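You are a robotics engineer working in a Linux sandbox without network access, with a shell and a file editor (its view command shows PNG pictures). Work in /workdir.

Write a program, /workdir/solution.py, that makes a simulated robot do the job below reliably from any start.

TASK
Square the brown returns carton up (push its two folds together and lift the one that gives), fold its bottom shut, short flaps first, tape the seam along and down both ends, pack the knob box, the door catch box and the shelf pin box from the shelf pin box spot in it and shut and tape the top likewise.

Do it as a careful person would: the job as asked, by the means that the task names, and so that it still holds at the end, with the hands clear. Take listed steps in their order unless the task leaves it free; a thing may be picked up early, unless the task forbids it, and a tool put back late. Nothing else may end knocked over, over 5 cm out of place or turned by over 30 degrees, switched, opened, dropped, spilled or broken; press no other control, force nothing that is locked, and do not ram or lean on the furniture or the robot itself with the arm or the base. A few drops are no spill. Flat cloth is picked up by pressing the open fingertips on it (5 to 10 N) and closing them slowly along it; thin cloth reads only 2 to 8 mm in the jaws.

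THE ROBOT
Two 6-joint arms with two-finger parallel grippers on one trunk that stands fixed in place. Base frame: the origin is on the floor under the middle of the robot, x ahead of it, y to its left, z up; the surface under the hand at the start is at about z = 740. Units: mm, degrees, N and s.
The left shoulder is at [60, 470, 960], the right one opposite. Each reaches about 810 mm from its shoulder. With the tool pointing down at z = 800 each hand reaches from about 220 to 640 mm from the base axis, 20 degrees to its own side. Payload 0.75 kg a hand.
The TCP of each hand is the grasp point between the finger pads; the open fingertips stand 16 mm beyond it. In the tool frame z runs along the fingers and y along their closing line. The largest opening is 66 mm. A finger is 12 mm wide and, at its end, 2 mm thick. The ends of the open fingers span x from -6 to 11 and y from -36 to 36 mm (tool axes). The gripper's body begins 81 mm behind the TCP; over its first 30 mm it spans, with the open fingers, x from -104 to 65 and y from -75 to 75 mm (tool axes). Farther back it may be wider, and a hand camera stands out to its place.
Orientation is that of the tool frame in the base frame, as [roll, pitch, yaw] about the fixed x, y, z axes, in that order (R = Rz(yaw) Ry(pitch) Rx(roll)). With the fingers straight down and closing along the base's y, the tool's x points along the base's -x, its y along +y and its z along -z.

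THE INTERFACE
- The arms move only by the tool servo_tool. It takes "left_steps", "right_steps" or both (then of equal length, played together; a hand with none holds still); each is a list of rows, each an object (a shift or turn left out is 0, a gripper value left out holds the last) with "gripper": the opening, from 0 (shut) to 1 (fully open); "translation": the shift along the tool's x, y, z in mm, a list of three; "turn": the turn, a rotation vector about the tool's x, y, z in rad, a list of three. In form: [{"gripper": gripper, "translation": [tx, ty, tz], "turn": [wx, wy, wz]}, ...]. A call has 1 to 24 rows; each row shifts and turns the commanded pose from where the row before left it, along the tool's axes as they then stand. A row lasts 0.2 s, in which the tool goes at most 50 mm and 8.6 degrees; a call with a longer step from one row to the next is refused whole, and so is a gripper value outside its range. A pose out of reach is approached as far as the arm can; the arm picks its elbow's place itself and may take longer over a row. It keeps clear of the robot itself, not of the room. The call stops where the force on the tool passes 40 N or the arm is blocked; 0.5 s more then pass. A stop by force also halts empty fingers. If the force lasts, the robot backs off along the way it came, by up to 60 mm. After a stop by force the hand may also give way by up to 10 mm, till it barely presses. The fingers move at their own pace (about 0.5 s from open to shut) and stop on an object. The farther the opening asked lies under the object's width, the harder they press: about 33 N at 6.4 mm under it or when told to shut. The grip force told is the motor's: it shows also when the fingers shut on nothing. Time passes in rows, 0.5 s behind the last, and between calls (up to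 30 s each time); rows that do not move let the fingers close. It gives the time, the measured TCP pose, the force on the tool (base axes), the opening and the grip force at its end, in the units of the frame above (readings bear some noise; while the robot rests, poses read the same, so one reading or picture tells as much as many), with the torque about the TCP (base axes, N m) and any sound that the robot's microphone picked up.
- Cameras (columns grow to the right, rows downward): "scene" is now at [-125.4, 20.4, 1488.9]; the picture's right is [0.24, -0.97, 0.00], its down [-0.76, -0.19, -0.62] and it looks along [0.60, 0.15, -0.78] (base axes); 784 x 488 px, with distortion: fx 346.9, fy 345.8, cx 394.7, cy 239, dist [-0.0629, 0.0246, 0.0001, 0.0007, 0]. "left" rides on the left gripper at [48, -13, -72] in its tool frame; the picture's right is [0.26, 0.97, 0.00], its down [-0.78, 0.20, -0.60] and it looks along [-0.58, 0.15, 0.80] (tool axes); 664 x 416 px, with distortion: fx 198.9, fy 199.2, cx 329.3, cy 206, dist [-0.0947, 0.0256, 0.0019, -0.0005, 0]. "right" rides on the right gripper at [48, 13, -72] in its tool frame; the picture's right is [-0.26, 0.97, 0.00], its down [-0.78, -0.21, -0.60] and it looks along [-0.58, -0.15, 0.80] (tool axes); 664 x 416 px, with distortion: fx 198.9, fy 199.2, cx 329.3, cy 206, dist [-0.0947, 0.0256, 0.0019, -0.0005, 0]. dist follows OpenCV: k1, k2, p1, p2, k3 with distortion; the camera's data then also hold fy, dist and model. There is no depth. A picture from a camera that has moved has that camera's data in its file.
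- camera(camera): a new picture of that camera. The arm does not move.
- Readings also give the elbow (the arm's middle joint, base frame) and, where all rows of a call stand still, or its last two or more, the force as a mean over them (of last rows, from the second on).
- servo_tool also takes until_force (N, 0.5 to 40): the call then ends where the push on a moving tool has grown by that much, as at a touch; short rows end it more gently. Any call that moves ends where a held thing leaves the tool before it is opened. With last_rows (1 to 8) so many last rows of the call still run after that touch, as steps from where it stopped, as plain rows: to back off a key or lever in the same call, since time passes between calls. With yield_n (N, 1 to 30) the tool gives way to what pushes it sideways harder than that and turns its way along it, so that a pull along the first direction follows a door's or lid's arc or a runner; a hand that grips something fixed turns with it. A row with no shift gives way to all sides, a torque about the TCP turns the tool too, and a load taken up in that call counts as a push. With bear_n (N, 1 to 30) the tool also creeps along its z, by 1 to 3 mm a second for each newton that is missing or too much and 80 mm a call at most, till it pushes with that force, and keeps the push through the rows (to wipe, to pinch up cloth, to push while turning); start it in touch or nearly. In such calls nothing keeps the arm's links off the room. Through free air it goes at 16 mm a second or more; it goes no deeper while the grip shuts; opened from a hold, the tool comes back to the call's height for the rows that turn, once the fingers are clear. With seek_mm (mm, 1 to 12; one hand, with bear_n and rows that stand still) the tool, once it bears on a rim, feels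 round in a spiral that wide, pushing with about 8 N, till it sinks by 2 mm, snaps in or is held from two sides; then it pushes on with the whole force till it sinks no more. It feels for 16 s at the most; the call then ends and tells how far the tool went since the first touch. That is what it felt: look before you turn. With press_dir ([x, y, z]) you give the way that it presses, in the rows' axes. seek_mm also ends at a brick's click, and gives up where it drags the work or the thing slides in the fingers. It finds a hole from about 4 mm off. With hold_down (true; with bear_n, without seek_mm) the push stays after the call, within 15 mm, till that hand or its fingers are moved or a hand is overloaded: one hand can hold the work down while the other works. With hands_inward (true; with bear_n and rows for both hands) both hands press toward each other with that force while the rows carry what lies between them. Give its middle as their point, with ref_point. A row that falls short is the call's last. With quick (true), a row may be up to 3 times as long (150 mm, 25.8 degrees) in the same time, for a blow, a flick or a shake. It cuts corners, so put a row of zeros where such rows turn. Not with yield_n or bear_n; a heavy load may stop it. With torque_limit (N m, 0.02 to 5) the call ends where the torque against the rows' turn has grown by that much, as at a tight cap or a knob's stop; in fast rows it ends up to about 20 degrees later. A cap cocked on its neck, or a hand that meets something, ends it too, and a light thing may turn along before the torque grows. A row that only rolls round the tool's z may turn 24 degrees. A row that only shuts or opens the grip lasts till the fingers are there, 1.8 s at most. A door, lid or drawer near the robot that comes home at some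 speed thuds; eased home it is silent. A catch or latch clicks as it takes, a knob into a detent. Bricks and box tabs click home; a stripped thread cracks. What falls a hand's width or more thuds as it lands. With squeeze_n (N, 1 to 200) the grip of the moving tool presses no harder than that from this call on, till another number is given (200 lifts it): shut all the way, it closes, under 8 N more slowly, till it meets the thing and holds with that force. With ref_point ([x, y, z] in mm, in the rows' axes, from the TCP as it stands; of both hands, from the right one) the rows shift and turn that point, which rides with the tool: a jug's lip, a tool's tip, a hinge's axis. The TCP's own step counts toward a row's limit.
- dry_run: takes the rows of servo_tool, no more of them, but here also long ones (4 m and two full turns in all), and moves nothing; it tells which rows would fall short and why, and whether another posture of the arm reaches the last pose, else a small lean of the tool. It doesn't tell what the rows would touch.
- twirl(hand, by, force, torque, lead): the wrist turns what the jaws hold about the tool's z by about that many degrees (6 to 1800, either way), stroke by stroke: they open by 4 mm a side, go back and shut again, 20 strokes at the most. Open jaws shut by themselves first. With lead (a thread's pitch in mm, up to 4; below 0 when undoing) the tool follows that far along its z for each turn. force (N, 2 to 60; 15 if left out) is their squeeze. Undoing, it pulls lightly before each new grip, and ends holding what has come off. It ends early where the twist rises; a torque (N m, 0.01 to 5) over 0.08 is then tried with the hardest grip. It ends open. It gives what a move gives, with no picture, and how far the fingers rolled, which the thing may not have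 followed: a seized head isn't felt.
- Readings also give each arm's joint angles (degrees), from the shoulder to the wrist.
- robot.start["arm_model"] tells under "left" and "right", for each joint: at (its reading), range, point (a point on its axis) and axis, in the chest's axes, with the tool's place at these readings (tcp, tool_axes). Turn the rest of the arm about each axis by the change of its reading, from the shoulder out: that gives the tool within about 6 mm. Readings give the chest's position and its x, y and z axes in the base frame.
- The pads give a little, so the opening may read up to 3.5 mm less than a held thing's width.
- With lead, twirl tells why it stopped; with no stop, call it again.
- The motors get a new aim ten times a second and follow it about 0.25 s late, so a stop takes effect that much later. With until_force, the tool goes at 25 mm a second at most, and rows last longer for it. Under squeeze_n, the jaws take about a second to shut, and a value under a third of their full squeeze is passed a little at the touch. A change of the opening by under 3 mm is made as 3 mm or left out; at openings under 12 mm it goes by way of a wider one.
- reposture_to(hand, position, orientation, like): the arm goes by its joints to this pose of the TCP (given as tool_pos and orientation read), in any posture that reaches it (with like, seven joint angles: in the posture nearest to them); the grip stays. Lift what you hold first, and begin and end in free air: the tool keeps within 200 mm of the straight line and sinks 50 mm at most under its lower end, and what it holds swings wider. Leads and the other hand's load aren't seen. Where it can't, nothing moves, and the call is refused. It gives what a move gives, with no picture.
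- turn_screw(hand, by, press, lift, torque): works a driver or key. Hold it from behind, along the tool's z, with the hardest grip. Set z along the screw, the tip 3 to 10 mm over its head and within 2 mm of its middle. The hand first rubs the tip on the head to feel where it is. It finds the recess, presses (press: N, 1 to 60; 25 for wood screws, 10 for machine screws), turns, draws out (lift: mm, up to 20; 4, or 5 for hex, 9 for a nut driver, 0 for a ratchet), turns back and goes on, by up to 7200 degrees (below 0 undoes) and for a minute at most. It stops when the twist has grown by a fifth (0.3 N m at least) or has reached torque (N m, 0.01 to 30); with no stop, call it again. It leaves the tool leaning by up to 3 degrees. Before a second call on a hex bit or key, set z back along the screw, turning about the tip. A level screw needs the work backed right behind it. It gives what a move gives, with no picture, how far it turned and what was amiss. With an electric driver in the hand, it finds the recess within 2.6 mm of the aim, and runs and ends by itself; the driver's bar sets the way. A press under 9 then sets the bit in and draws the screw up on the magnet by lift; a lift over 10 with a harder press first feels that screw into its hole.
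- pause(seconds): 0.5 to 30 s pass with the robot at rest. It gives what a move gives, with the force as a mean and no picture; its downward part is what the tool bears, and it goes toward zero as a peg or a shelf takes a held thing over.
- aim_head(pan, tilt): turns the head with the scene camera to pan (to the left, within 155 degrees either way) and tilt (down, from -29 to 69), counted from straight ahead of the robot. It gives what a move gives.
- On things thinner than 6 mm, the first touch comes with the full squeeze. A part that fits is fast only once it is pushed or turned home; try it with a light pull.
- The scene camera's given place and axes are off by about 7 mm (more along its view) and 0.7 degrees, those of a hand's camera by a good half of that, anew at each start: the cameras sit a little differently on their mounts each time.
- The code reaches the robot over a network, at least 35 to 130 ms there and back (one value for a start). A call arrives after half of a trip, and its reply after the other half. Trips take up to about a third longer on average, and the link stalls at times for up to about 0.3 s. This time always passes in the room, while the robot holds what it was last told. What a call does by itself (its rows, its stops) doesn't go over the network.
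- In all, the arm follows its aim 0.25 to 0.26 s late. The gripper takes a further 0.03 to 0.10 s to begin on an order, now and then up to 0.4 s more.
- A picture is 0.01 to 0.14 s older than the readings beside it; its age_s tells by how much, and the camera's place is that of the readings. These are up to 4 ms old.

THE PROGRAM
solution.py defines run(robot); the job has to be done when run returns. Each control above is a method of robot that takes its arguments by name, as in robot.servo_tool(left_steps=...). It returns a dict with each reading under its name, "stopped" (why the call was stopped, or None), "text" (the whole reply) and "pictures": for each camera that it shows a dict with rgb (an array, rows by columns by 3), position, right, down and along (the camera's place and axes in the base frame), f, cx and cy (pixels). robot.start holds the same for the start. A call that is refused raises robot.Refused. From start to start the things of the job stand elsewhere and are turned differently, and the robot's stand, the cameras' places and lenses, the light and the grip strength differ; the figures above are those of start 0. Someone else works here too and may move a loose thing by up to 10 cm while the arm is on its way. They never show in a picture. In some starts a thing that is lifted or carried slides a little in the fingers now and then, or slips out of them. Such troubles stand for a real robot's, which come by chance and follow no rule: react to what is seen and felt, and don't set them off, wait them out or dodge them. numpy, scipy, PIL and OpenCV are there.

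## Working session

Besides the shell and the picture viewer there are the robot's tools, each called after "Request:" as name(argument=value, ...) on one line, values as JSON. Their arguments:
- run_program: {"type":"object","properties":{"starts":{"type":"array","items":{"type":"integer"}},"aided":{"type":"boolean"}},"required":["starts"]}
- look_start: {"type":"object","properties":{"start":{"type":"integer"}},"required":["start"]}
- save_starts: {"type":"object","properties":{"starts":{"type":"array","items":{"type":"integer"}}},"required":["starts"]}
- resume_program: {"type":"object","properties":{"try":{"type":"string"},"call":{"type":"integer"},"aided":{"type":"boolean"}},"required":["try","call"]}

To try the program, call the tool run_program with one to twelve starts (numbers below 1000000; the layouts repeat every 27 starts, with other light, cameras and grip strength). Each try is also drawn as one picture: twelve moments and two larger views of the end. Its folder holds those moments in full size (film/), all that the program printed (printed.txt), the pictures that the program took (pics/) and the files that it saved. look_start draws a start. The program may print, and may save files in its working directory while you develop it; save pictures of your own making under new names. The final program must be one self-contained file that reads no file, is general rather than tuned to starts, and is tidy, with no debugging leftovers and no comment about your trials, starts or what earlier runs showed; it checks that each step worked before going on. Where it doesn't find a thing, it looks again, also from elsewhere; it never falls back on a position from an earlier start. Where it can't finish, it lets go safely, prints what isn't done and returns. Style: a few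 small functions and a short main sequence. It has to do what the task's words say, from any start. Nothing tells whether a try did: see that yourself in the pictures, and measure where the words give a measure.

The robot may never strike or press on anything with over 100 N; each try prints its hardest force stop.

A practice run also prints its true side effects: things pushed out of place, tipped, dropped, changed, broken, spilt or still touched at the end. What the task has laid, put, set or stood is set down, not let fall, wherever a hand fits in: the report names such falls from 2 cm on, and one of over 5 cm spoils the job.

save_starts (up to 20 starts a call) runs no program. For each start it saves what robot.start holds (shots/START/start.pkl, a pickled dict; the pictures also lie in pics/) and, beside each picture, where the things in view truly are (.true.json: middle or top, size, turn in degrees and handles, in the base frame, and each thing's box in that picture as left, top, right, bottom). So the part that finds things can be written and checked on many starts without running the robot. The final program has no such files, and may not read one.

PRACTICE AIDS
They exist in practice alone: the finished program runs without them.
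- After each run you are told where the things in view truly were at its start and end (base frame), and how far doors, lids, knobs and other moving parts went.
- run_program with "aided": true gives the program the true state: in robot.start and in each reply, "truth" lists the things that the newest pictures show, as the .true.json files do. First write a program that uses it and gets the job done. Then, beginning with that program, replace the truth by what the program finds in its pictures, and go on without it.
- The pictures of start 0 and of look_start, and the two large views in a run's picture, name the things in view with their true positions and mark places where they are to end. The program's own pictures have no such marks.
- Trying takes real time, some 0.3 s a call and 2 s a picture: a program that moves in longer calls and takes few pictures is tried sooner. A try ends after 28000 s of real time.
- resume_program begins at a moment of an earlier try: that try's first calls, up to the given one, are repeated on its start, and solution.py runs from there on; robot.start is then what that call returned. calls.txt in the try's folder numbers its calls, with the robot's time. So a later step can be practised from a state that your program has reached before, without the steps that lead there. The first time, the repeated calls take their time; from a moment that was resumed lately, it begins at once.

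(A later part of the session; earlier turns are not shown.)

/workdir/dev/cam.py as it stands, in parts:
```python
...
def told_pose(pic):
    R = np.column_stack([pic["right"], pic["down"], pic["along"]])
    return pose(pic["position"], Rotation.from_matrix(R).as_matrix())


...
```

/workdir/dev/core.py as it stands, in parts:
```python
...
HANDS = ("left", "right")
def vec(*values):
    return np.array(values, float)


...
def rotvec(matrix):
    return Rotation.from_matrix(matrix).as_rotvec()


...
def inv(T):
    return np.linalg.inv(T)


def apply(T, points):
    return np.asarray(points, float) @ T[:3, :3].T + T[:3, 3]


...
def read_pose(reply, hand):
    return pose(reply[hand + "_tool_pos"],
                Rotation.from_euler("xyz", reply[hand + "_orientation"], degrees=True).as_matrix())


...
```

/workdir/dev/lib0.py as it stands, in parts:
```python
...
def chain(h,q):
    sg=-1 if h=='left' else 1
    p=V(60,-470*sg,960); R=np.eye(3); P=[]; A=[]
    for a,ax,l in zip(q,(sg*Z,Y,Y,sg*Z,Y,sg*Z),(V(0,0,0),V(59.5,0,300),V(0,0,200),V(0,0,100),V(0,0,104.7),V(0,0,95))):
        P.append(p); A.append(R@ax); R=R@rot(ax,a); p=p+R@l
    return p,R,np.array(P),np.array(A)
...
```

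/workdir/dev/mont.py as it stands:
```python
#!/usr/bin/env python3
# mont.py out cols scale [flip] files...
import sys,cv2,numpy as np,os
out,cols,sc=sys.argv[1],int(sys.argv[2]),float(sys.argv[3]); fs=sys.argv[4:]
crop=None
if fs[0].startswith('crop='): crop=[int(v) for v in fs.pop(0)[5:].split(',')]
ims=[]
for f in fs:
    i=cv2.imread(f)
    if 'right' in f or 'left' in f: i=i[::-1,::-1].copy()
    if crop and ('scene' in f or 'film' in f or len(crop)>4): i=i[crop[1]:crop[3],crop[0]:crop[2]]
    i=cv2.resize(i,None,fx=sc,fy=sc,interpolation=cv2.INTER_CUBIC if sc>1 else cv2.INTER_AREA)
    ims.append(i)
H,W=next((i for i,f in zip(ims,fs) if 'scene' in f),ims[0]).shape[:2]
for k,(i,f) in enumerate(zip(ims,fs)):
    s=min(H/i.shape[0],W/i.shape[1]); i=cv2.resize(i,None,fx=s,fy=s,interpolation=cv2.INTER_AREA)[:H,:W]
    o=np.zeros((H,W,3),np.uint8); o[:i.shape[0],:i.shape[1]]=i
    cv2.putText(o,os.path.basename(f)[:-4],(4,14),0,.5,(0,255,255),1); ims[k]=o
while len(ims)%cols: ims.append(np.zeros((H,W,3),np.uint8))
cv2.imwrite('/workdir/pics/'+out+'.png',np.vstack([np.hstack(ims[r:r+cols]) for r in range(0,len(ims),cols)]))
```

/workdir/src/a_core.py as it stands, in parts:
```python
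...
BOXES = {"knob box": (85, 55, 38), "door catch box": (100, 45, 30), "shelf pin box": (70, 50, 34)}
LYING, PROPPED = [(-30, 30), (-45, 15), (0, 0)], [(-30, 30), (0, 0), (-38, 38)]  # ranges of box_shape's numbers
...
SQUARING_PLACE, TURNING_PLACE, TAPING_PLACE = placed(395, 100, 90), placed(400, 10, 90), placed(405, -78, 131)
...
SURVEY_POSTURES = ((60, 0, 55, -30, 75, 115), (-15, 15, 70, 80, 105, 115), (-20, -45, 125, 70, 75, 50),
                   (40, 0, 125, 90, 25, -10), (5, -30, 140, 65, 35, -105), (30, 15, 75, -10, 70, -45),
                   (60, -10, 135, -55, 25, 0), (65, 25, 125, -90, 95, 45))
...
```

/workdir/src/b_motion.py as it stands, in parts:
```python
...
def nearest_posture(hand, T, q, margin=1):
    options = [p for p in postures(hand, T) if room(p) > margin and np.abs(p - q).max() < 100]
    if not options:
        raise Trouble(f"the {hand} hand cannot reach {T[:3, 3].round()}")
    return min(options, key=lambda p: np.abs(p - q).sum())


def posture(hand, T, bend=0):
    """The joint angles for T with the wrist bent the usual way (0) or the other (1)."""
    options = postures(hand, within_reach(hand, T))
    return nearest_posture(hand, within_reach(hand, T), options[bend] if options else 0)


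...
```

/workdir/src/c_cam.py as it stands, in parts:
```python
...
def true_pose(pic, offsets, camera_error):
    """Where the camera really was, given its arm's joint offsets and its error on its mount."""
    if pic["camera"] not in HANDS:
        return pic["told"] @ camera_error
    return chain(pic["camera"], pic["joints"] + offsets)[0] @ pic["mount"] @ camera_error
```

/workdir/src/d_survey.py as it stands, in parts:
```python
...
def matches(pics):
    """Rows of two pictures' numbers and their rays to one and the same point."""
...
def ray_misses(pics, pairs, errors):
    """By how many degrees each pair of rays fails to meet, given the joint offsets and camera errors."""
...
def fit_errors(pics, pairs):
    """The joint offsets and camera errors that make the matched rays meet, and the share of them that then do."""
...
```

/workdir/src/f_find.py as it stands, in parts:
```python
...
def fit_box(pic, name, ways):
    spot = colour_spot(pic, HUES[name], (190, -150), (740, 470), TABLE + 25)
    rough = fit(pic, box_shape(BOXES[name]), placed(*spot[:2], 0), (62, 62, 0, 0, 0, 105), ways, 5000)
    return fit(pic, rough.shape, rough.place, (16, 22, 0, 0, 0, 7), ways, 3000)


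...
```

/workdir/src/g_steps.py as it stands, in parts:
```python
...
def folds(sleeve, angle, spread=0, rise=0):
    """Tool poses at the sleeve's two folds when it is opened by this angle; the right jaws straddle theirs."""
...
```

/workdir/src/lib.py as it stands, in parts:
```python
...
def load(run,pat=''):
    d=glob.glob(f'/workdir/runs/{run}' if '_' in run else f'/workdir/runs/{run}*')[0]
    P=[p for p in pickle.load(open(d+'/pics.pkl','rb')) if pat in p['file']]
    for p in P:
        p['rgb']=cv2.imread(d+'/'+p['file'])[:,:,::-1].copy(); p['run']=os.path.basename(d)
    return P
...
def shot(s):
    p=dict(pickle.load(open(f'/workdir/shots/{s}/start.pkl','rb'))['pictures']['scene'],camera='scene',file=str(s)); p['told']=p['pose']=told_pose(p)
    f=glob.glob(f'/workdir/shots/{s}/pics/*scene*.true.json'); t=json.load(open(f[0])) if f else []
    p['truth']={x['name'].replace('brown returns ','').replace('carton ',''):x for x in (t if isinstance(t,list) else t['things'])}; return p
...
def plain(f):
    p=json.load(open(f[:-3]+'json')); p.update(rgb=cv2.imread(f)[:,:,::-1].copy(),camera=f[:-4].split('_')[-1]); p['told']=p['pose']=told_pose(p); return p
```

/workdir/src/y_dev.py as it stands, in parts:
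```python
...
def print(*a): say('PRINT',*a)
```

View /workdir/pics/m.png

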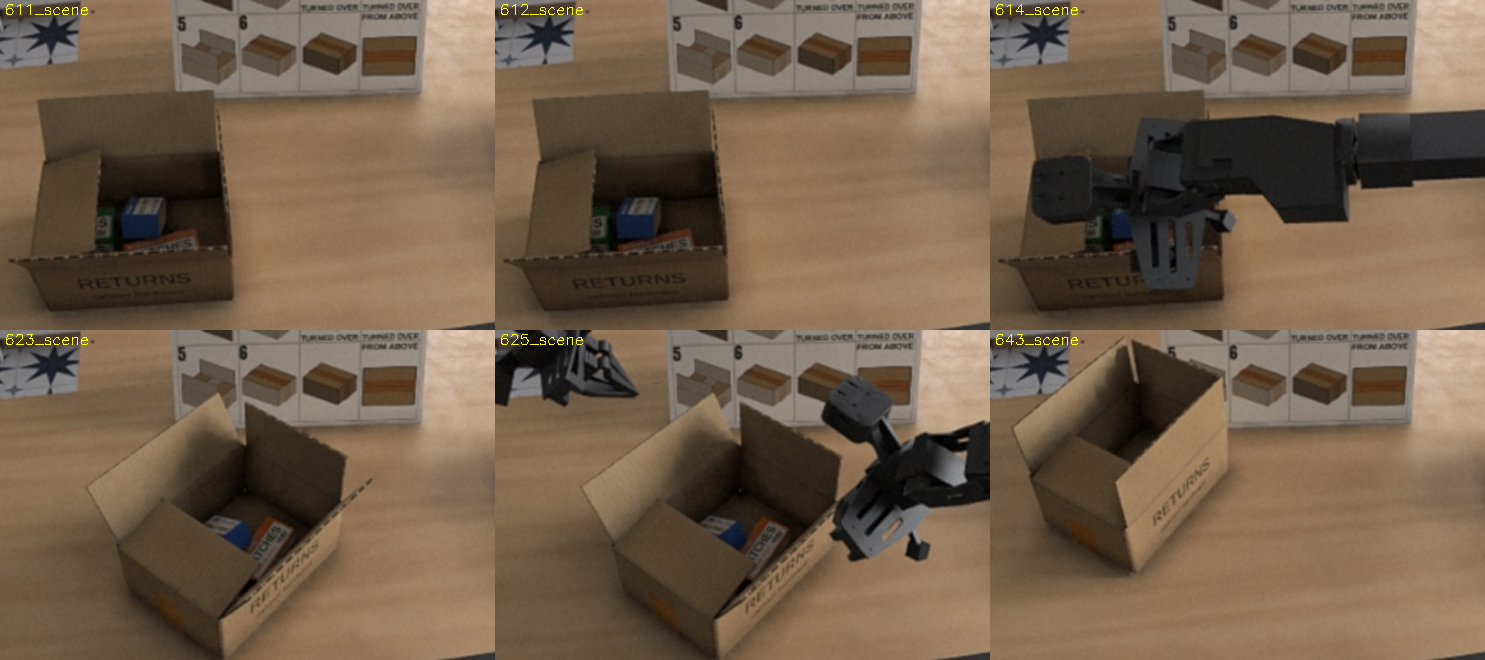

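```bash
cd /workdir/runs/073_start56; python3 /workdir/dev/mont.py m 2 2.2 crop=230,100,560,330 pics/601_scene.png pics/603_scene.png pics/611_scene.png /workdir/runs/073_start57/$(cd ../073_start57; ls pics/*scene.png | tail -12 | head -1); sed -n '578,591p' calls.txt; ls pics | grep png | head -130 | tr '\n' ' '
```

```text
578 1496.1 s camera
579 1499.5 s servo_tool
580 1501.6 s camera
581 1510.0 s servo_tool
582 1510.2 s camera
583 1515.5 s servo_tool
584 1521.1 s servo_tool
585 1524.9 s servo_tool
586 1526.1 s servo_tool
587 1536.7 s pause
588 1539.1 s servo_tool
589 1543.5 s servo_tool
590 1543.6 s camera
591 1549.4 s camera
000_left.png 000_right.png 000_scene.png 003_scene.png 005_left.png 006_right.png 009_left.png 010_right.png 012_left.png 013_right.png 016_left.png 017_right.png 019_left.png 020_right.png 023_left.png 024_right.png 026_left.png 027_right.png 030_left.png 031_right.png 038_scene.png 039_scene.png 040_scene.png 044_left.png 057_scene.png 058_scene.png 059_scene.png 063_left.png 075_scene.png 076_scene.png 077_scene.png 080_left.png 087_scene.png 088_scene.png 089_scene.png 093_left.png 104_scene.png 105_scene.png 106_scene.png 107_scene.png 108_scene.png 109_scene.png 110_scene.png 112_scene.png 119_scene.png 121_scene.png 127_scene.png 129_scene.png 131_scene.png 135_scene.png 137_scene.png 143_scene.png 145_scene.png 147_scene.png 151_scene.png 153_scene.png 159_scene.png 161_scene.png 163_scene.png 167_scene.png 169_scene.png 175_scene.png 177_scene.png 179_scene.png 183_scene.png 184_scene.png 186_scene.png 192_scene.png 194_scene.png 196_scene.png 200_scene.png 202_scene.png 208_scene.png 210_scene.png 212_scene.png 216_scene.png 218_scene.png 224_scene.png 226_scene.png 228_scene.png 232_scene.png 234_scene.png 240_scene.png 242_scene.png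 248_scene.png 250_scene.png 272_scene.png 273_scene.png 275_scene.png 281_scene.png 283_scene.png 285_scene.png 289_scene.png 291_scene.png 297_scene.png 299_scene.png 305_scene.png 307_scene.png 309_scene.png 313_scene.png 315_scene.png 321_scene.png 323_scene.png 325_scene.png 329_scene.png 331_scene.png 337_scene.png 339_scene.png 345_scene.png 368_scene.png 369_scene.png 371_scene.png 380_scene.png 381_scene.png 383_scene.png 391_scene.png 392_scene.png 394_scene.png 402_scene.png 404_scene.png 412_scene.png 413_scene.png 414_scene.png 416_scene.png 421_right.png 429_scene.png 431_right.png 441_right.png 458_right.png 479_scene.png 
```

View /workdir/pics/m.png

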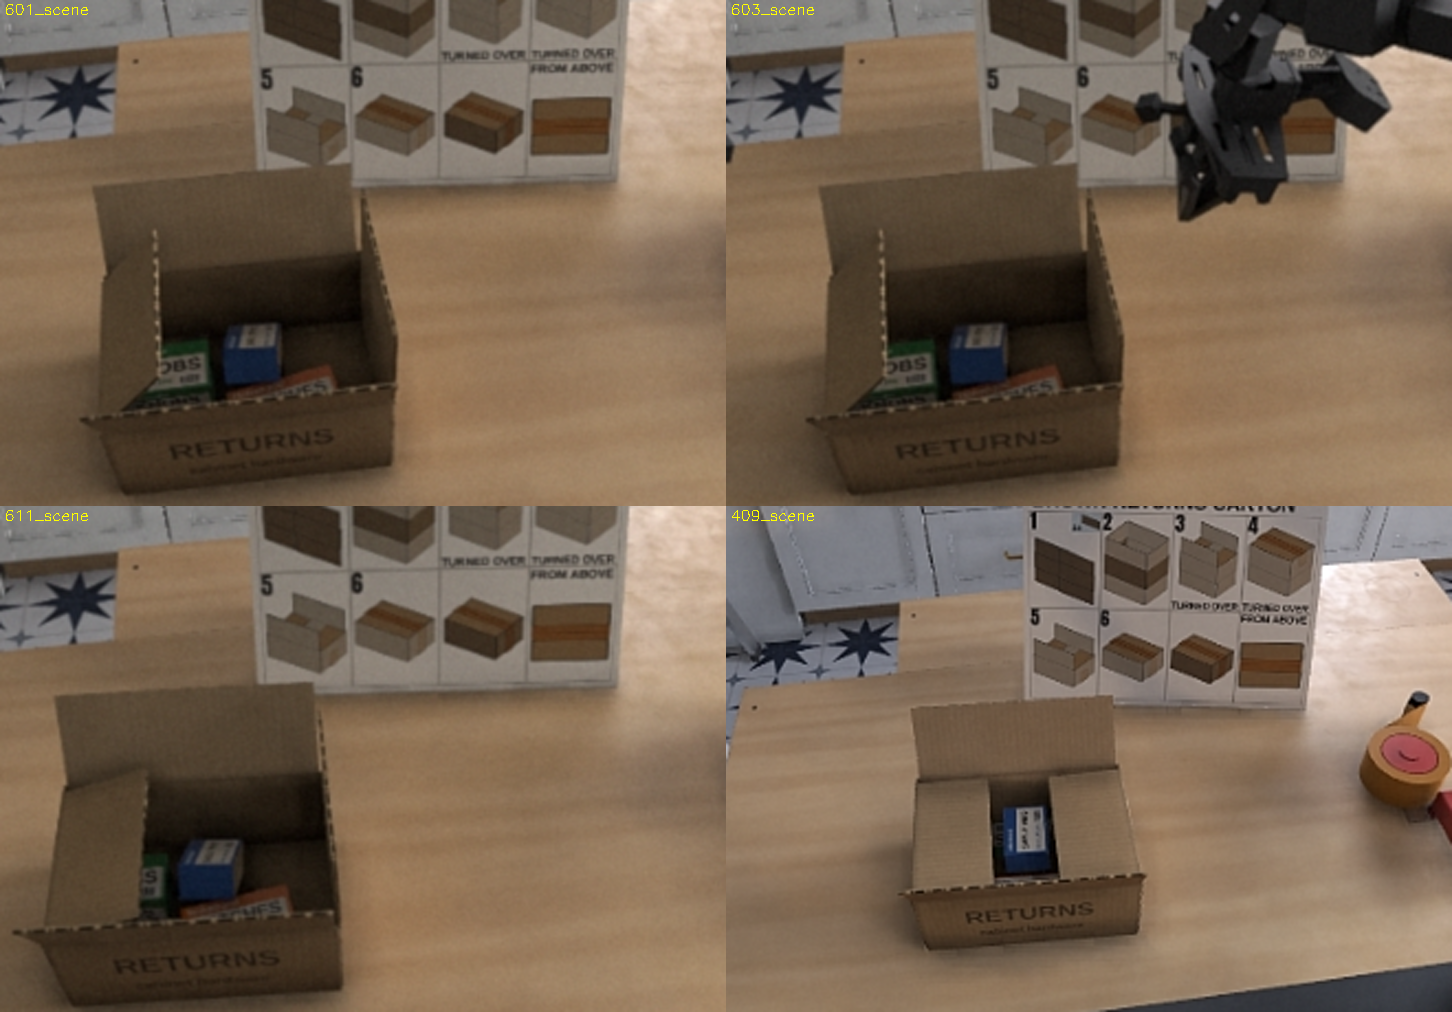

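```bash
cd /workdir/runs/073_start56; python3 /workdir/dev/mont.py m 4 1.25 crop=230,130,560,350 pics/{110,119,121,127,129,135,183,184,240,248,250,272,337,345,368,380}_scene.png; cat /workdir/src/lib.py
```

```text
import glob,pickle,sys,os,time
for f in sorted(glob.glob('/workdir/src/[a-h]_*.py')): exec(compile(open(f).read(),f,'exec'))
np.set_printoptions(precision=2,suppress=True,linewidth=200)
def load(run,pat=''):
    d=glob.glob(f'/workdir/runs/{run}' if '_' in run else f'/workdir/runs/{run}*')[0]
    P=[p for p in pickle.load(open(d+'/pics.pkl','rb')) if pat in p['file']]
    for p in P:
        p['rgb']=cv2.imread(d+'/'+p['file'])[:,:,::-1].copy(); p['run']=os.path.basename(d)
    return P
def sheet(ims,cols,name='m'):
    ims=list(ims); H=max(i.shape[0] for i in ims); W=max(i.shape[1] for i in ims)
    ims=[cv2.copyMakeBorder(i,0,H-i.shape[0],0,W-i.shape[1],0) for i in ims]
    while len(ims)%cols: ims.append(0*ims[0])
    cv2.imwrite(f'/workdir/pics/{name}.png',np.vstack([np.hstack(ims[r:r+cols]) for r in range(0,len(ims),cols)])[:,:,::-1])
def _e(o,t,r): return vec(*o),pose(t,turn(np.radians(r)))
E25={'left':_e((.64,.08,-.1,-.17,-1.19,3.15),(2.7,-2.8,-5.2),(-.3,-.03,-.09)),'right':_e((-1.16,-.12,0,1.54,1.51,-.4),(.6,2.2,-2.3),(-.46,-.17,-.13)),'scene':_e([0]*6,(.8,-.6,7.7),(-.73,.39,-.36))}
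def fix25(P):
    for p in P: p['pose']=true_pose(p,*E25[p['camera']])
    return P
def draw(p,segs,k=3,pad=25,col=(0,255,0),more=()):
    im=cv2.resize(p['rgb'],None,fx=k,fy=k,interpolation=cv2.INTER_CUBIC); al=[]
    for S,c in ((segs,col),)+tuple(more):
        for a,b in S:
            uv=(project(p,np.linspace(a,b,8))+.5)*k-.5; al.append(uv); cv2.polylines(im,[(uv*8).astype(np.int32)],False,c,1,cv2.LINE_AA,3)
    al=np.vstack(al); x0,y0=np.maximum(al.min(0)-pad*k,0).astype(int); x1,y1=(al.max(0)+pad*k).astype(int)
    return im[y0:y1,x0:x1]
def wire(T,size):
    C=np.array([(x,y,z) for x in(-.5,.5) for y in(-.5,.5) for z in(0,1)]); W=apply(T,C*size)
    return [(W[i],W[j]) for i in range(8) for j in range(i) if abs(C[i]-C[j]).sum()==1]
def load6(run):
    P=load(run); mounts={}
    for p in P:
        p['told']=p['pose']=told_pose(p); h=p['camera']
        if h in HANDS:
            p['mount']=mounts.setdefault(h,inv(read_pose(p['reply'],h))@p['pose']); p['joints']=nearest_posture(h,p['told']@inv(p['mount']),p['joints'][h])
    return P
import json
def shot(s):
    p=dict(pickle.load(open(f'/workdir/shots/{s}/start.pkl','rb'))['pictures']['scene'],camera='scene',file=str(s)); p['told']=p['pose']=told_pose(p)
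    f=glob.glob(f'/workdir/shots/{s}/pics/*scene*.true.json'); t=json.load(open(f[0])) if f else []
    p['truth']={x['name'].replace('brown returns ','').replace('carton ',''):x for x in (t if isinstance(t,list) else t['things'])}; return p
yw=lambda T:np.degrees(np.arctan2(T[1,0],T[0,0]))
def true_state(T):
    """('sleeve',pose,angle) or (rim,pose,[skew,near,right,far,left])"""
    l=T.get('left wall'); f=T.get('carton')
    if not l: return None
    ax=np.array(l['axis'])
    if abs(ax[2])<.05: return 'sleeve',placed(*(2*np.array(l['centre'])-l['pivot'])[:2],np.degrees(np.arctan2(ax[1],ax[0]))-90)@pose((-120,0,0)),[l['now']]
    if abs(ax[2])<.995 or not f: return None
    z=f['centre'][2]
    if min(abs(z-876),abs(z-792))>4: return None
    P=placed(*f['centre'][:2],f['yaw']%180); n=P[:3,1]; P=placed(*(np.array(l['centre'])-122*P[:3,0])[:2],f['yaw']%180)
    names=[f'{k} bottom flap' for k in('front','right','back','left')] if z>830 else [f'{k} top flap' for k in('back','right','front','left')]
    return BOTTOM_UP if z>830 else TOP_UP,P,[l['now']-90]+[T[k]['now'] if k in T else np.nan for k in names]
def segs(shape,P,b=()): return [(u,v) for c in shape(*[np.array([x]) for x in b]) for w in [apply(P,c[0])] for u,v in zip(w,np.roll(w,-1,0))]
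def plain(f):
    p=json.load(open(f[:-3]+'json')); p.update(rgb=cv2.imread(f)[:,:,::-1].copy(),camera=f[:-4].split('_')[-1]); p['told']=p['pose']=told_pose(p); return p
```

View /workdir/pics/m.png

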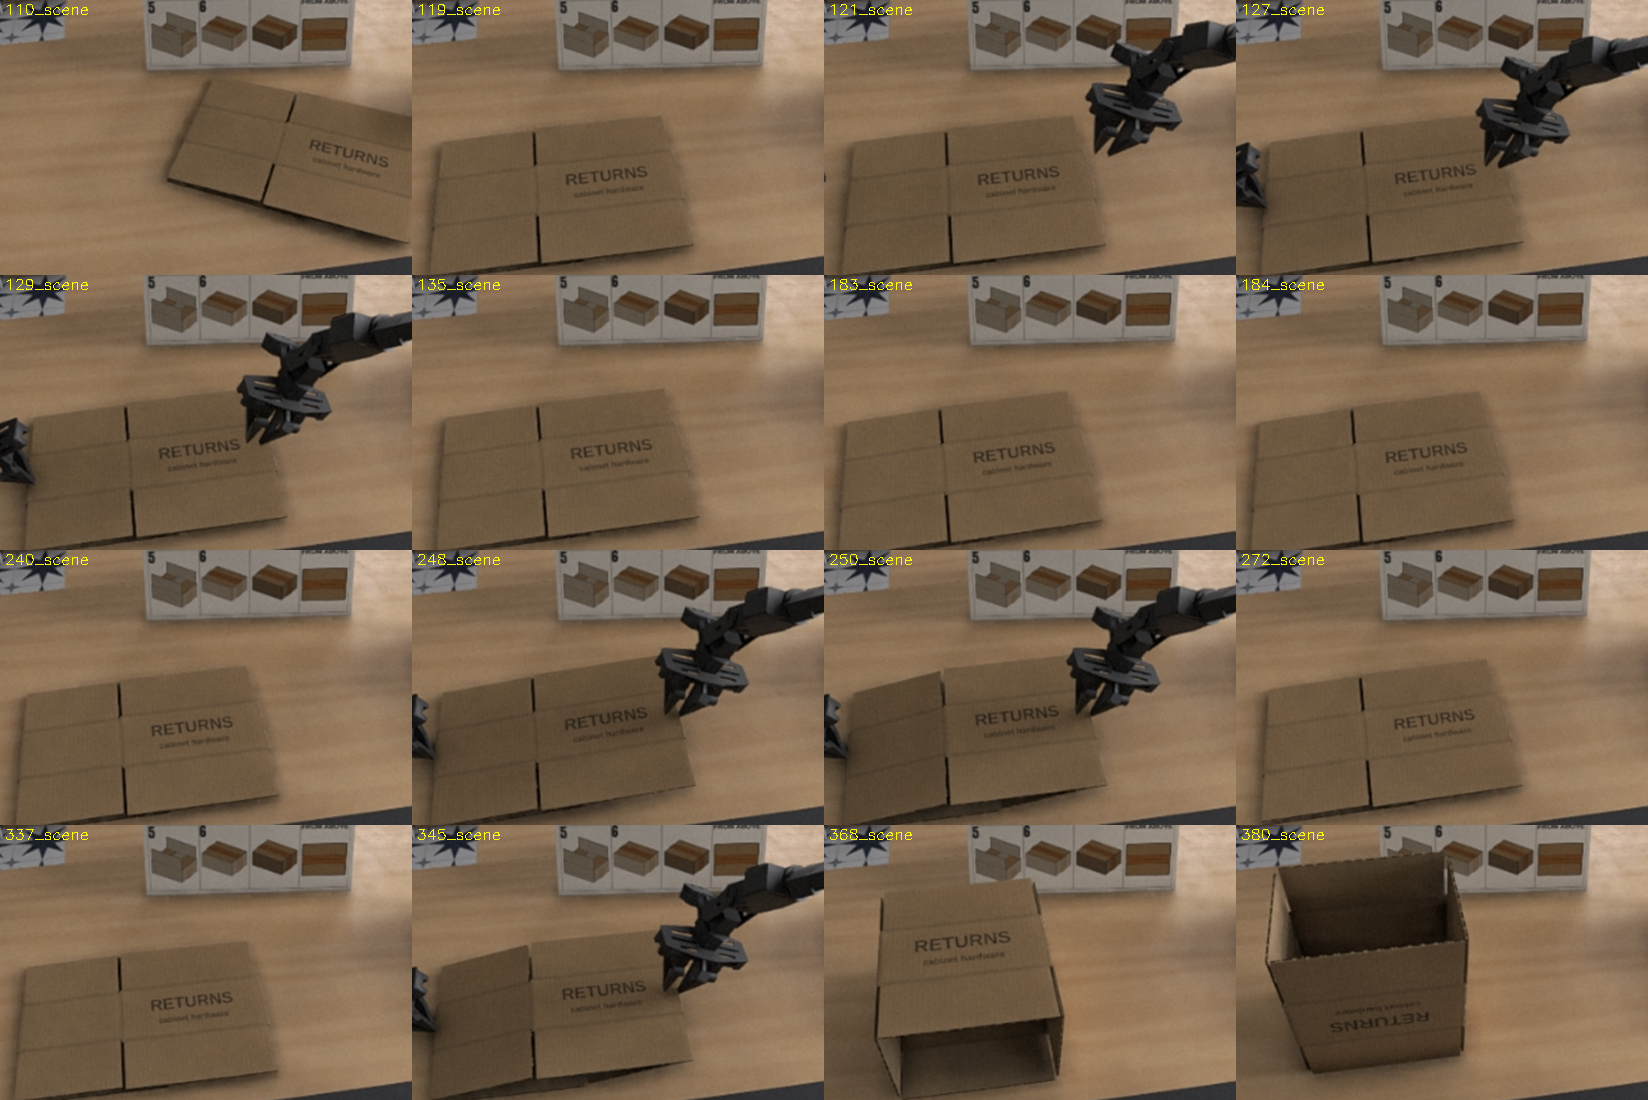

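Request:
save_starts(starts=[56,57,58,59,60,61,62,63,64,65])

```text
shots/56: start.pkl, pics/000_scene.true.json, pics/000_right.true.json, pics/000_left.true.json
shots/57: start.pkl, pics/000_scene.true.json, pics/000_right.true.json, pics/000_left.true.json
shots/58: start.pkl, pics/000_scene.true.json, pics/000_right.true.json, pics/000_left.true.json
shots/59: start.pkl, pics/000_scene.true.json, pics/000_right.true.json, pics/000_left.true.json
shots/60: start.pkl, pics/000_scene.true.json, pics/000_right.true.json, pics/000_left.true.json
shots/61: start.pkl, pics/000_scene.true.json, pics/000_right.true.json, pics/000_left.true.json
shots/62: start.pkl, pics/000_scene.true.json, pics/000_right.true.json, pics/000_left.true.json
shots/63: start.pkl, pics/000_scene.true.json, pics/000_right.true.json, pics/000_left.true.json
shots/64: start.pkl, pics/000_scene.true.json, pics/000_right.true.json, pics/000_left.true.json
shots/65: start.pkl, pics/000_scene.true.json, pics/000_right.true.json, pics/000_left.true.json
```

```bash
cd /workdir/src; cat y_dev.py; cat x_log.py; cat x_truth.py; cat /workdir/runs/073_start56/pics/005_left.json; nproc; free -g | head -2
```

```text
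import pickle, glob, sys, traceback, time
np.set_printoptions(precision=1, suppress=True, linewidth=220)
def say(*a):
    with open('dev.txt','a') as f: f.write(' '.join(map(str,a))+'\n')
def load(h,q):
    T,P,A=chain(h,q); m=.79*.75*(P[2]-P[0])+.74*(.38*P[2]+.62*P[4]-P[0])+.96*(P[4]+125*T[:3,2]-P[0])
    return 9.81e-3*A[1]@np.cross(m,-Z)
def caller():
    n=[f.name for f in traceback.extract_stack() if f.name not in('call','play','go','look','caller','_truth','fit','locate','search','<lambda>','<listcomp>','<genexpr>','<dictcomp>')]
    return '.'.join(n[-2:])
class DevRig(Rig):
    n=0
    def begin(s):
        s.truth={}; s.pics=[]; s.log=[]; s.note(s.robot.start)
    def note(s,r):
        s.fresh={t['name'].replace('brown returns ','').replace('carton ',''):t for t in r.get('truth') or []}; s.truth.update(s.fresh)
    def call(s,name,**k):
        s.n+=1; r=super().call(name,**k); s.note(r)
        s.log.append((s.n,name,k,{a:b for a,b in r.items() if a not in('pictures','truth','text')}))
        for h in HANDS:
            if h+'_steps' in k or k.get('hand')==h:
                T=s.at(h); W=s.arms[h].wanted; q=read_joints(r,h); e=T[:3,3]-W[:3,3]
                if len(k.get(h+'_steps',()))==24 and np.abs(e).max()>15 and not r['stopped']: continue
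                say(f"#{s.n} t{r['t']:.0f} {caller()} {h[0]} p{T[:3,3].round().astype(int)} e{e.round().astype(int)} a{gap(T,W)[1]:.0f} F{np.round(r.get(h+'_mean force',r[h+'_wrist_force'])).astype(int)} g{r[h+'_grip_width']} q{q.round().astype(int)} L{load(h,q):.1f}".replace('  ',' ').replace('  ',' ').replace('[ ','['))
        known=('stops so far','stopped','text','t','truth','pictures','taken')
        ex={a:b for a,b in r.items() if not a.startswith(('left_','right_','chest','head pan','left joints allow','right joints allow','stopped')) and a not in known}
        if r['stopped'] or ex: say('    !!',s.n,(r['stopped'] or '')[:150],str(ex)[:200])
        return r
    def look(s,camera='scene'):
        p=super().look(camera); name=f'p{s.n:03d}_{s.step}_{camera}.png'; cv2.imwrite(name,p['rgb'][:,:,::-1])
        s.pics.append(dict({k:v for k,v in p.items() if k!='rgb'},file=name,n=s.n,truth=s.fresh,why=caller(),step=s.step,hands={h:s.at(h) for h in HANDS},qs={h:read_joints(s.reply,h)+s.arms[h].offsets for h in HANDS}))
        p['dev']=s.pics[-1]
        if camera=='scene' and s.fresh: s.state()
        if 'roll' in caller() and 'red tape gun' in s.fresh and 'true_roller' in globals(): say('      roller',*true_roller(s.truth))
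        return p
    def play(s,rows,options):
        n=FILM.get(caller().split('.')[-1])
        if not n: return super().play(rows,options)
        for i in range(0,max(map(len,rows.values())),n):
            super().play({h:r[i:i+n] for h,r in rows.items()},options)
            for c in FILM.get('cams',('scene',)): s.look(c)
    def state(s):
        f=s.fresh; out=[]
        for k in ('carton','red tape gun',*BOXES):
            if k in f: t=f[k]; out.append(f"{k[:3]}{np.array(t.get('centre',t.get('top'))).astype(int).tolist()}{t.get('yaw',0):.0f}/{t.get('tilt','')}".replace(' ',''))
        if 'left wall' in f: out.append(f"th{f['left wall']['now']:.0f}")
        out+=[''.join(w[0] for w in k.split()[:2])+f"={t['now']:.0f}" for k,t in sorted(f.items(),key=lambda a:a[0].split()[::-1]) if 'flap' in k]
        line=' '.join(o for o in out if o not in getattr(s,'last',''))
        if line: say('   T',s.n,line)
        s.last=out
def run(robot):
    if RESUME:
        rig=DevRig.__new__(DevRig); d=pickle.load(open(glob.glob(f'/workdir/runs/{RESUME[0]}*')[0]+f'/ck_{RESUME[1]}.pkl','rb'))
        arms=d.pop('arms'); rig.__dict__.update(d); rig.robot=robot; rig.arms={h:Arm.__new__(Arm) for h in HANDS}; rig.pics=[]; rig.log=[]; rig.carton=None
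        for h in HANDS: rig.arms[h].__dict__.update(arms[h])
    else:
        rig=DevRig(robot); rig.begin()
    steps=PLAN(); names=[s[0] for s in steps]
    try:
        for name,f,*a in steps[names.index(RESUME[1]) if RESUME else 0:]:
            rig.step=name; say(f'== {name} at call {rig.n} cpu {time.process_time():.0f}')
            pickle.dump(dict({k:v for k,v in rig.__dict__.items() if k not in('robot','pics','log','carton')},arms={h:a_.__dict__ for h,a_ in rig.arms.items()}),open(f'ck_{name}.pkl','wb'))
            if name==STOP: break
            DO(rig,f,*a)
        rig.step='end'; rig.look(); say('== finished',rig.n)
    except Exception:
        say('EXC',repr(sys.exc_info()[1]),[(x.name,x.lineno) for x in traceback.extract_tb(sys.exc_info()[2])]); rig.step='exc'; rig.look()
    pickle.dump(rig.log,open('log.pkl','wb')); pickle.dump(rig.pics,open('pics.pkl','wb'))
RESUME=STOP=None; FILM={}
class Abort(Exception): pass
LIMIT=2
def DO(rig,what,step,check,*a):
    n=[0]
    def st(*a):
        n[0]+=1
        if n[0]>LIMIT: raise Abort(what)
        try: step(*a)
        except Trouble as e: say('TROUBLE',rig.n,str(e)[:200],[x.name for x in traceback.extract_tb(e.__traceback__)][1:]); raise
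    def ck(*a):
        try: r=check(*a)
        except Trouble as e: say('TROUBLE in check',e); r=False
        say('CHECK',rig.step,r); return r or check.__name__ in LAX
    if not attempt(rig,what,st,ck,*a): raise Abort(what)
LAX=()
NAMES='survey clear square stand short1 long1 tape1 flip splay pack1 pack2 pack3 short2 long2 tape2 tidy'.split()
def PLAN(): return [(n,*s) for n,s in zip(NAMES,STEPS)]
_fit,_tint=fit,tape_tint
def fit(pic,shape,guess,slack,bends=(),tries=1500):
    f=_fit(pic,shape,guess,slack,bends,tries)
    say('   fit',caller(),f.place[:3,3].round().astype(int),'%.1f'%np.degrees(np.arctan2(f.place[1,0],f.place[0,0])),f.bends.round().astype(int),'d%.0f/%.0f'%gap(guess,f.place),'s%.0f q%.2f'%f[3:])
    pic['dev'].setdefault('fits',[]).append((guess,slack,bends,tries,f[1:])); return f
def tape_tint(*a):
    r=_tint(*a); say('   tint',(100*r).astype(int)); return r
def print(*a): say('PRINT',*a)


def true_carton(t):
    f,l=t['carton'],t['left wall']; P=placed(*f['centre'][:2],f['yaw']%180); n=P[:3,1]
    return shifted(P,n*87*np.sign(n@(l['centre']-P[:3,3])))
def true_roller(t):
    g=t['red tape gun']; P=true_carton(t); c,h=apply(inv(P),[g['centre'],g['handles'][0]]); d=c-h
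    psi=np.arctan2(-d[2],d[0])-np.arctan2(17,93.5); R=rot(Y,np.degrees(psi))@rot(X,-90); r=c+R@ROLLER; r[1]+=d[1]*1.5
    return r-(0,0,t['carton']['centre'][2]+53-TABLE),round(np.degrees(psi))


def _truth(rig, cam='scene'):
    rig.look(cam); return rig.truth
def find_box(rig, name, near=None):
    t=_truth(rig,'scene' if near is None else 'left')[name]; return placed(*t['centre'][:2], t['yaw'])
def find_gun(rig):
    t=_truth(rig)['red tape gun']; return pose(t['centre'],rot(Z,t['yaw']))@pose((1,2.5,0))
def find_sleeve(rig, near=None):
    t=_truth(rig); l=t['left wall']; ax=np.array(l['axis']); yaw=np.degrees(np.arctan2(ax[1],ax[0]))-90
    fold=2*np.array(l['centre'])-l['pivot']; P=placed(*fold[:2],yaw)@pose((-120,0,0))
    return P,l['now']
def true_carton(t):
    f,l=t['carton'],t['left wall']; P=placed(*f['centre'][:2],f['yaw']%180); n=P[:3,1]
    return shifted(P,n*87*np.sign(n@(l['centre']-P[:3,3])))
def find_carton(rig, rim):
    P=true_carton(_truth(rig)); e='top' if rim<150 else 'bottom'; f=[t for k,t in rig.truth.items() if e+' flap' in k and ('back' if rim<150 else 'front') in k]; return P,[0,0,f[0]['now'],0]
def true_roller(t):
    g=t['red tape gun']; P=true_carton(t); c,h=apply(inv(P),[g['centre'],g['handles'][0]]); d=c-h
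    psi=np.arctan2(-d[2],d[0])-np.arctan2(17,93.5); R=rot(Y,np.degrees(psi))@rot(X,-90); r=c+R@ROLLER; r[1]+=d[1]*1.5
    return r-(0,0,t['carton']['centre'][2]+53-TABLE),round(np.degrees(psi))
def gun_in_hand(rig):
    t=_truth(rig)['red tape gun']; rig.look('right'); rig.look('left')
    d=np.clip(-apply(GUN_GRASP@inv(rig.at('right')),t['handles'][0])+(-93.5,-17,0),-12,12); say('   inhand',d)
    return pose(d)@GUN_GRASP
{"position": [294.8, 111.6, 1374.0], "right": [-0.5593, 0.0512, -0.8274], "down": [-0.2006, 0.96, 0.1951], "along": [0.8043, 0.2752, -0.5267], "f": 198.9, "cx": 329.3, "cy": 206.0, "fy": 199.2, "dist": [-0.0947, 0.0256, 0.0019, -0.0005, 0], "model": "radial", "age_s": 0.089}2
               total        used        free      shared  buff/cache   available
Mem:               3           0           3           0           0           3
```

```bash
cd /workdir/src; cat > cal.py <<'EOF'
from lib import *
def survey_pics(run,s):
    st=pickle.load(open(f'/workdir/shots/{s}/start.pkl','rb'))
    mounts={h:inv(read_pose(st,h))@told_pose(st['pictures'][h]) for h in HANDS}
    F=sorted(glob.glob(f'/workdir/runs/{run}_start{s}/pics/*.png'))[3:20]; P=[plain(f) for f in F]
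    for i,p in enumerate(P):
        h=p['camera']
        if h in HANDS:
            p['mount']=mounts[h]; p['joints']=nearest_posture(h,p['told']@inv(p['mount']),vec(*SURVEY_POSTURES[(i-1)//2]),-10); p['pose']=true_pose(p,np.zeros(6),np.eye(4))
    return P
if __name__=='__main__':
  for s in map(int,sys.argv[2:]):
    P=survey_pics(sys.argv[1],s); M=matches(P); E,a=fit_errors(P,M); pickle.dump((P,M,E),open(f'/tmp/cal{s}.pkl','wb'))
    print(s,'n',len(M),'agree %.2f'%a,'scene',E['scene'][1][:3,3],np.degrees(rotvec(E['scene'][1][:3,:3])))
    for h in HANDS:
        q=posture(h,folds(SQUARING_PLACE,2)[h]); d=apply(chain(h,q+E[h][0])[0],(0,0,16))-apply(chain(h,q)[0],(0,0,16))
        print('   ',h,E[h][0],E[h][1][:3,3],'tip',d)
EOF
./py cal.py 073 56 57 58 59 60 61 62 63 64 65
```

```text
56 n 6407 agree 0.67 scene [ 8.12 -5.58  9.35] [-0.32 -0.06  0.28]
    left [-1.81  0.9  -0.66  6.36  0.02  0.56] [ 2.42 -6.14  4.08] tip [15.98  0.7   1.87]
    right [ 0.28  0.74  0.07 -2.21  0.23  2.16] [-3.41  2.2  -5.75] tip [-5.33 -4.06 -7.69]
57 n 6384 agree 0.70 scene [-4.42  0.63 -2.47] [-0.49 -0.62 -0.8 ]
    left [-1.02  0.23  0.57  0.37  3.56 -1.96] [ 0.55 -0.48 -4.14] tip [-11.94   2.03   0.34]
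    right [ 0.24  0.29 -0.11  2.66 -0.69 -2.44] [ 6.62  1.91 -6.71] tip [1.73 5.79 0.36]
58 n 6368 agree 0.71 scene [-3.17  2.05 -0.59] [ 0.35  0.73 -0.46]
    left [ 0.83  0.03 -0.32 -2.94  1.36 -1.84] [ 2.34 -0.99 -0.4 ] tip [-8.74 -2.78 -0.62]
    right [ 0.89 -0.11 -0.33 -1.62  0.1  -4.01] [-0.81 -0.85 -4.51] tip [-2.69  3.73  0.81]
59 n 6509 agree 0.73 scene [ 3.84 -9.4  11.16] [ 0.15 -0.24  0.39]
    left [-1.14 -0.01  0.24  2.25 -0.45 -1.72] [ 3.36 -2.47 -1.21] tip [6.91 4.68 0.9 ]
    right [ 1.12  0.18 -0.03 -2.37 -1.98 -3.14] [ 2.54 -2.46 -1.36] tip [ 1.11  1.69 -3.26]
60 n 5429 agree 0.70 scene [3.98 2.65 9.67] [-0.23 -0.16  0.02]
    left [-0.3   0.45 -0.02  1.1   1.82 -0.47] [-5.82 -0.28 -3.96] tip [-5.12 -2.16 -0.38]
    right [-0.53  0.16  0.37  1.51  1.4  -4.44] [-1.95 -3.    9.55] tip [-5.15 -1.57 -1.1 ]
61 n 7374 agree 0.74 scene [ 2.38 -7.92  7.69] [-0.7  -0.8  -0.43]
    left [-0.84  0.24 -0.    2.    0.47  1.54] [3.73 3.19 3.12] tip [3.2  1.43 0.58]
    right [ 0.    0.24 -0.07  0.44 -0.41  0.96] [-3.97  2.78 -5.92] tip [ 1.3   0.52 -1.24]
62 n 6715 agree 0.70 scene [-4.6   0.23 -4.22] [-0.02 -0.39  0.85]
    left [-0.48  0.08 -0.28  1.31 -0.16  1.86] [-0.13  2.78  0.47] tip [5.59 0.33 1.47]
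    right [-1.59 -0.29  0.08  4.45  0.12  2.42] [-4.99 -1.57 -5.04] tip [ 9.15 -1.26  5.86]
63 n 6385 agree 0.72 scene [-4.37 -4.48  0.82] [ 0.04 -0.56  0.46]
    left [ 0.15  0.21  0.02 -0.8   0.11  0.62] [-4.36 -1.97 -1.54] tip [-2.64  0.6  -2.16]
    right [-0.68  0.29 -0.29  2.32 -0.11 -2.33] [-2.89 -4.74  1.04] tip [5.38 0.65 0.94]
64 n 6433 agree 0.74 scene [ 0.67  4.22 -1.97] [ 0.17 -0.24  0.28]
    left [-0.21  0.26 -0.01  0.46  0.81 -1.36] [ 0.53  2.23 -5.9 ] tip [-2.18 -0.35 -0.66]
    right [-0.02  0.12 -0.03  0.38  0.73 -1.33] [ 1.18 -0.8  -0.79] tip [-2.73  0.66 -0.38]
65 n 7820 agree 0.71 scene [  9.46   7.36 -11.21] [0.78 0.74 0.86]
    left [-0.61 -0.21  0.09  2.31  1.09  4.58] [-2.32  0.41 -5.63] tip [ 1.46 -1.77  4.38]
    right [-0.02 -0.29  0.21 -0.51  1.92 -3.17] [ 4.74 -0.27 -1.95] tip [-7.67 -0.91  1.23]
```

```bash
cd /workdir/src; cat > cal2.py <<'EOF'
from lib import *
def tri(P,M,E):
    C=np.array([true_pose(p,*E[p['camera']]) for p in P]); A,B=C[M[:,0].astype(int)],C[M[:,1].astype(int)]
    a,b=np.einsum("nij,nj->ni",A[:,:3,:3],M[:,2:5]),np.einsum("nij,nj->ni",B[:,:3,:3],M[:,5:]); d=B[:,:3,3]-A[:,:3,3]; n=np.cross(a,b); nn=(n*n).sum(1)
    s=(np.cross(d,b)*n).sum(1)/nn; t=(np.cross(d,a)*n).sum(1)/nn
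    return (A[:,:3,3]+s[:,None]*a+B[:,:3,3]+t[:,None]*b)/2,np.sqrt(nn),(s>0)&(t>0)
if __name__=='__main__':
  for s in map(int,sys.argv[1:]):
    P,M,E=pickle.load(open(f'/tmp/cal{s}.pkl','rb')); W,sn,ok=tri(P,M,E); ok&=(np.abs(ray_misses(P,M,E))<.15)&(sn>.3)
    out=[]
    for lo,hi in((725,752),(-25,25)):
        k=ok&(W[:,2]>lo)&(W[:,2]<hi)
        if lo>0: k&=(W[:,0]>200)&(W[:,0]<760)&(W[:,1]>-650)&(W[:,1]<420)
        A=np.c_[np.ones(k.sum()),(W[k,0]-430)/1000,W[k,1]/1000]
        if k.sum()>10:
            c=least_squares(lambda c:A@c-W[k,2],[np.median(W[k,2]),0,0],loss='cauchy',f_scale=1.5).x; out+=[k.sum(),c,np.percentile(W[k,2],[10,25,50,75,90]).round()]
    T=shot(s); T['pose']=T['told']@E['scene'][1]; e=[]
    for n in BOXES:
        f=fit_box(T,n,LYING); e.append((f.place[:2,3]-T['truth'][n]['centre'][:2]).round(1))
    print(s,*out,'box err',*e)
EOF
./py cal2.py 56 57 58 59 60 61 62 63 64 65
```

```text
56 152 [747.28 -12.96  -8.61] [741. 747. 750. 751. 751.] box err [-1.  -9.9] [ -3.3 -11.1] [ -5.6 -11.1]
57 96 [745.15  -5.46 -22.5 ] [737. 740. 748. 751. 752.] box err [-8.1  3.2] [-11.3   6.8] [-9.8  8.3]
58 31 [747.44  10.3  -14.71] [736. 742. 748. 750. 751.] box err [-0.1  2.1] [ 1.1 -0.6] [2.1 1.6]
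59 453 [750.55  -4.6   -3.5 ] [747. 750. 751. 751. 752.] box err [1.7 2.3] [1.4 1.7] [1.6 1.9]
60 356 [748.85 -10.94  -4.89] [743. 748. 749. 750. 751.] box err [-7.8 -1.3] [-10.6  -2.3] [-9.7 -1.8]
61 317 [749.6   -6.82  -7.1 ] [744. 749. 750. 751. 752.] box err [-0.8 -0.3] [-1.3  1.1] [-1.8 -0.6]
62 78 [748.03  -0.37 -10.49] [743. 746. 749. 751. 751.] box err [1.3 1.8] [-0.3  2.2] [0.8 0.1]
63 231 [749.31  -5.82  -6.14] [744. 748. 750. 751. 752.] box err [-0.5  1.2] [-0.3  1.3] [81.8  1.8]
64 180 [748.87  -6.12  -7.9 ] [744. 749. 751. 751. 752.] box err [-3.  -1.2] [-3.9 -1.3] [-3.5 -0.5]
65 68 [746.64  -6.77 -14.34] [738. 743. 748. 751. 752.] 14 [  4.47   6.63 -14.84] [-12.  -6.  -1.   1.   9.] box err [-1.  -1.1] [-1.6 -2.2] [-96.6  17.9]
```

```bash
cd /workdir/runs; cat > /workdir/src/ends.sh <<'EOF'
#!/bin/bash
# ends.sh run : last scene and right pictures of all its starts
cd /workdir/runs; mkdir -p /tmp/e; rm -f /tmp/e/*
for d in $1_start*; do s=${d#*start}; cp $(ls $d/pics/*scene.png | sort -V | tail -1) /tmp/e/s${s}_scene.png; cp $(ls $d/pics/*right.png | sort -V | tail -1) /tmp/e/r${s}_right.png; done
python3 /workdir/dev/mont.py m 4 2 crop=290,160,500,330 /tmp/e/s*.png; python3 /workdir/dev/mont.py m2 4 1.1 crop=150,20,520,290 /tmp/e/r*.png
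EOF
chmod +x /workdir/src/ends.sh; /workdir/src/ends.sh 073; cd 073_start56; python3 /workdir/dev/mont.py m3 4 1.4 crop=230,130,500,340 pics/{513,523,533,543,562,572,591,601}_scene.png
```

```text
(no output)
```

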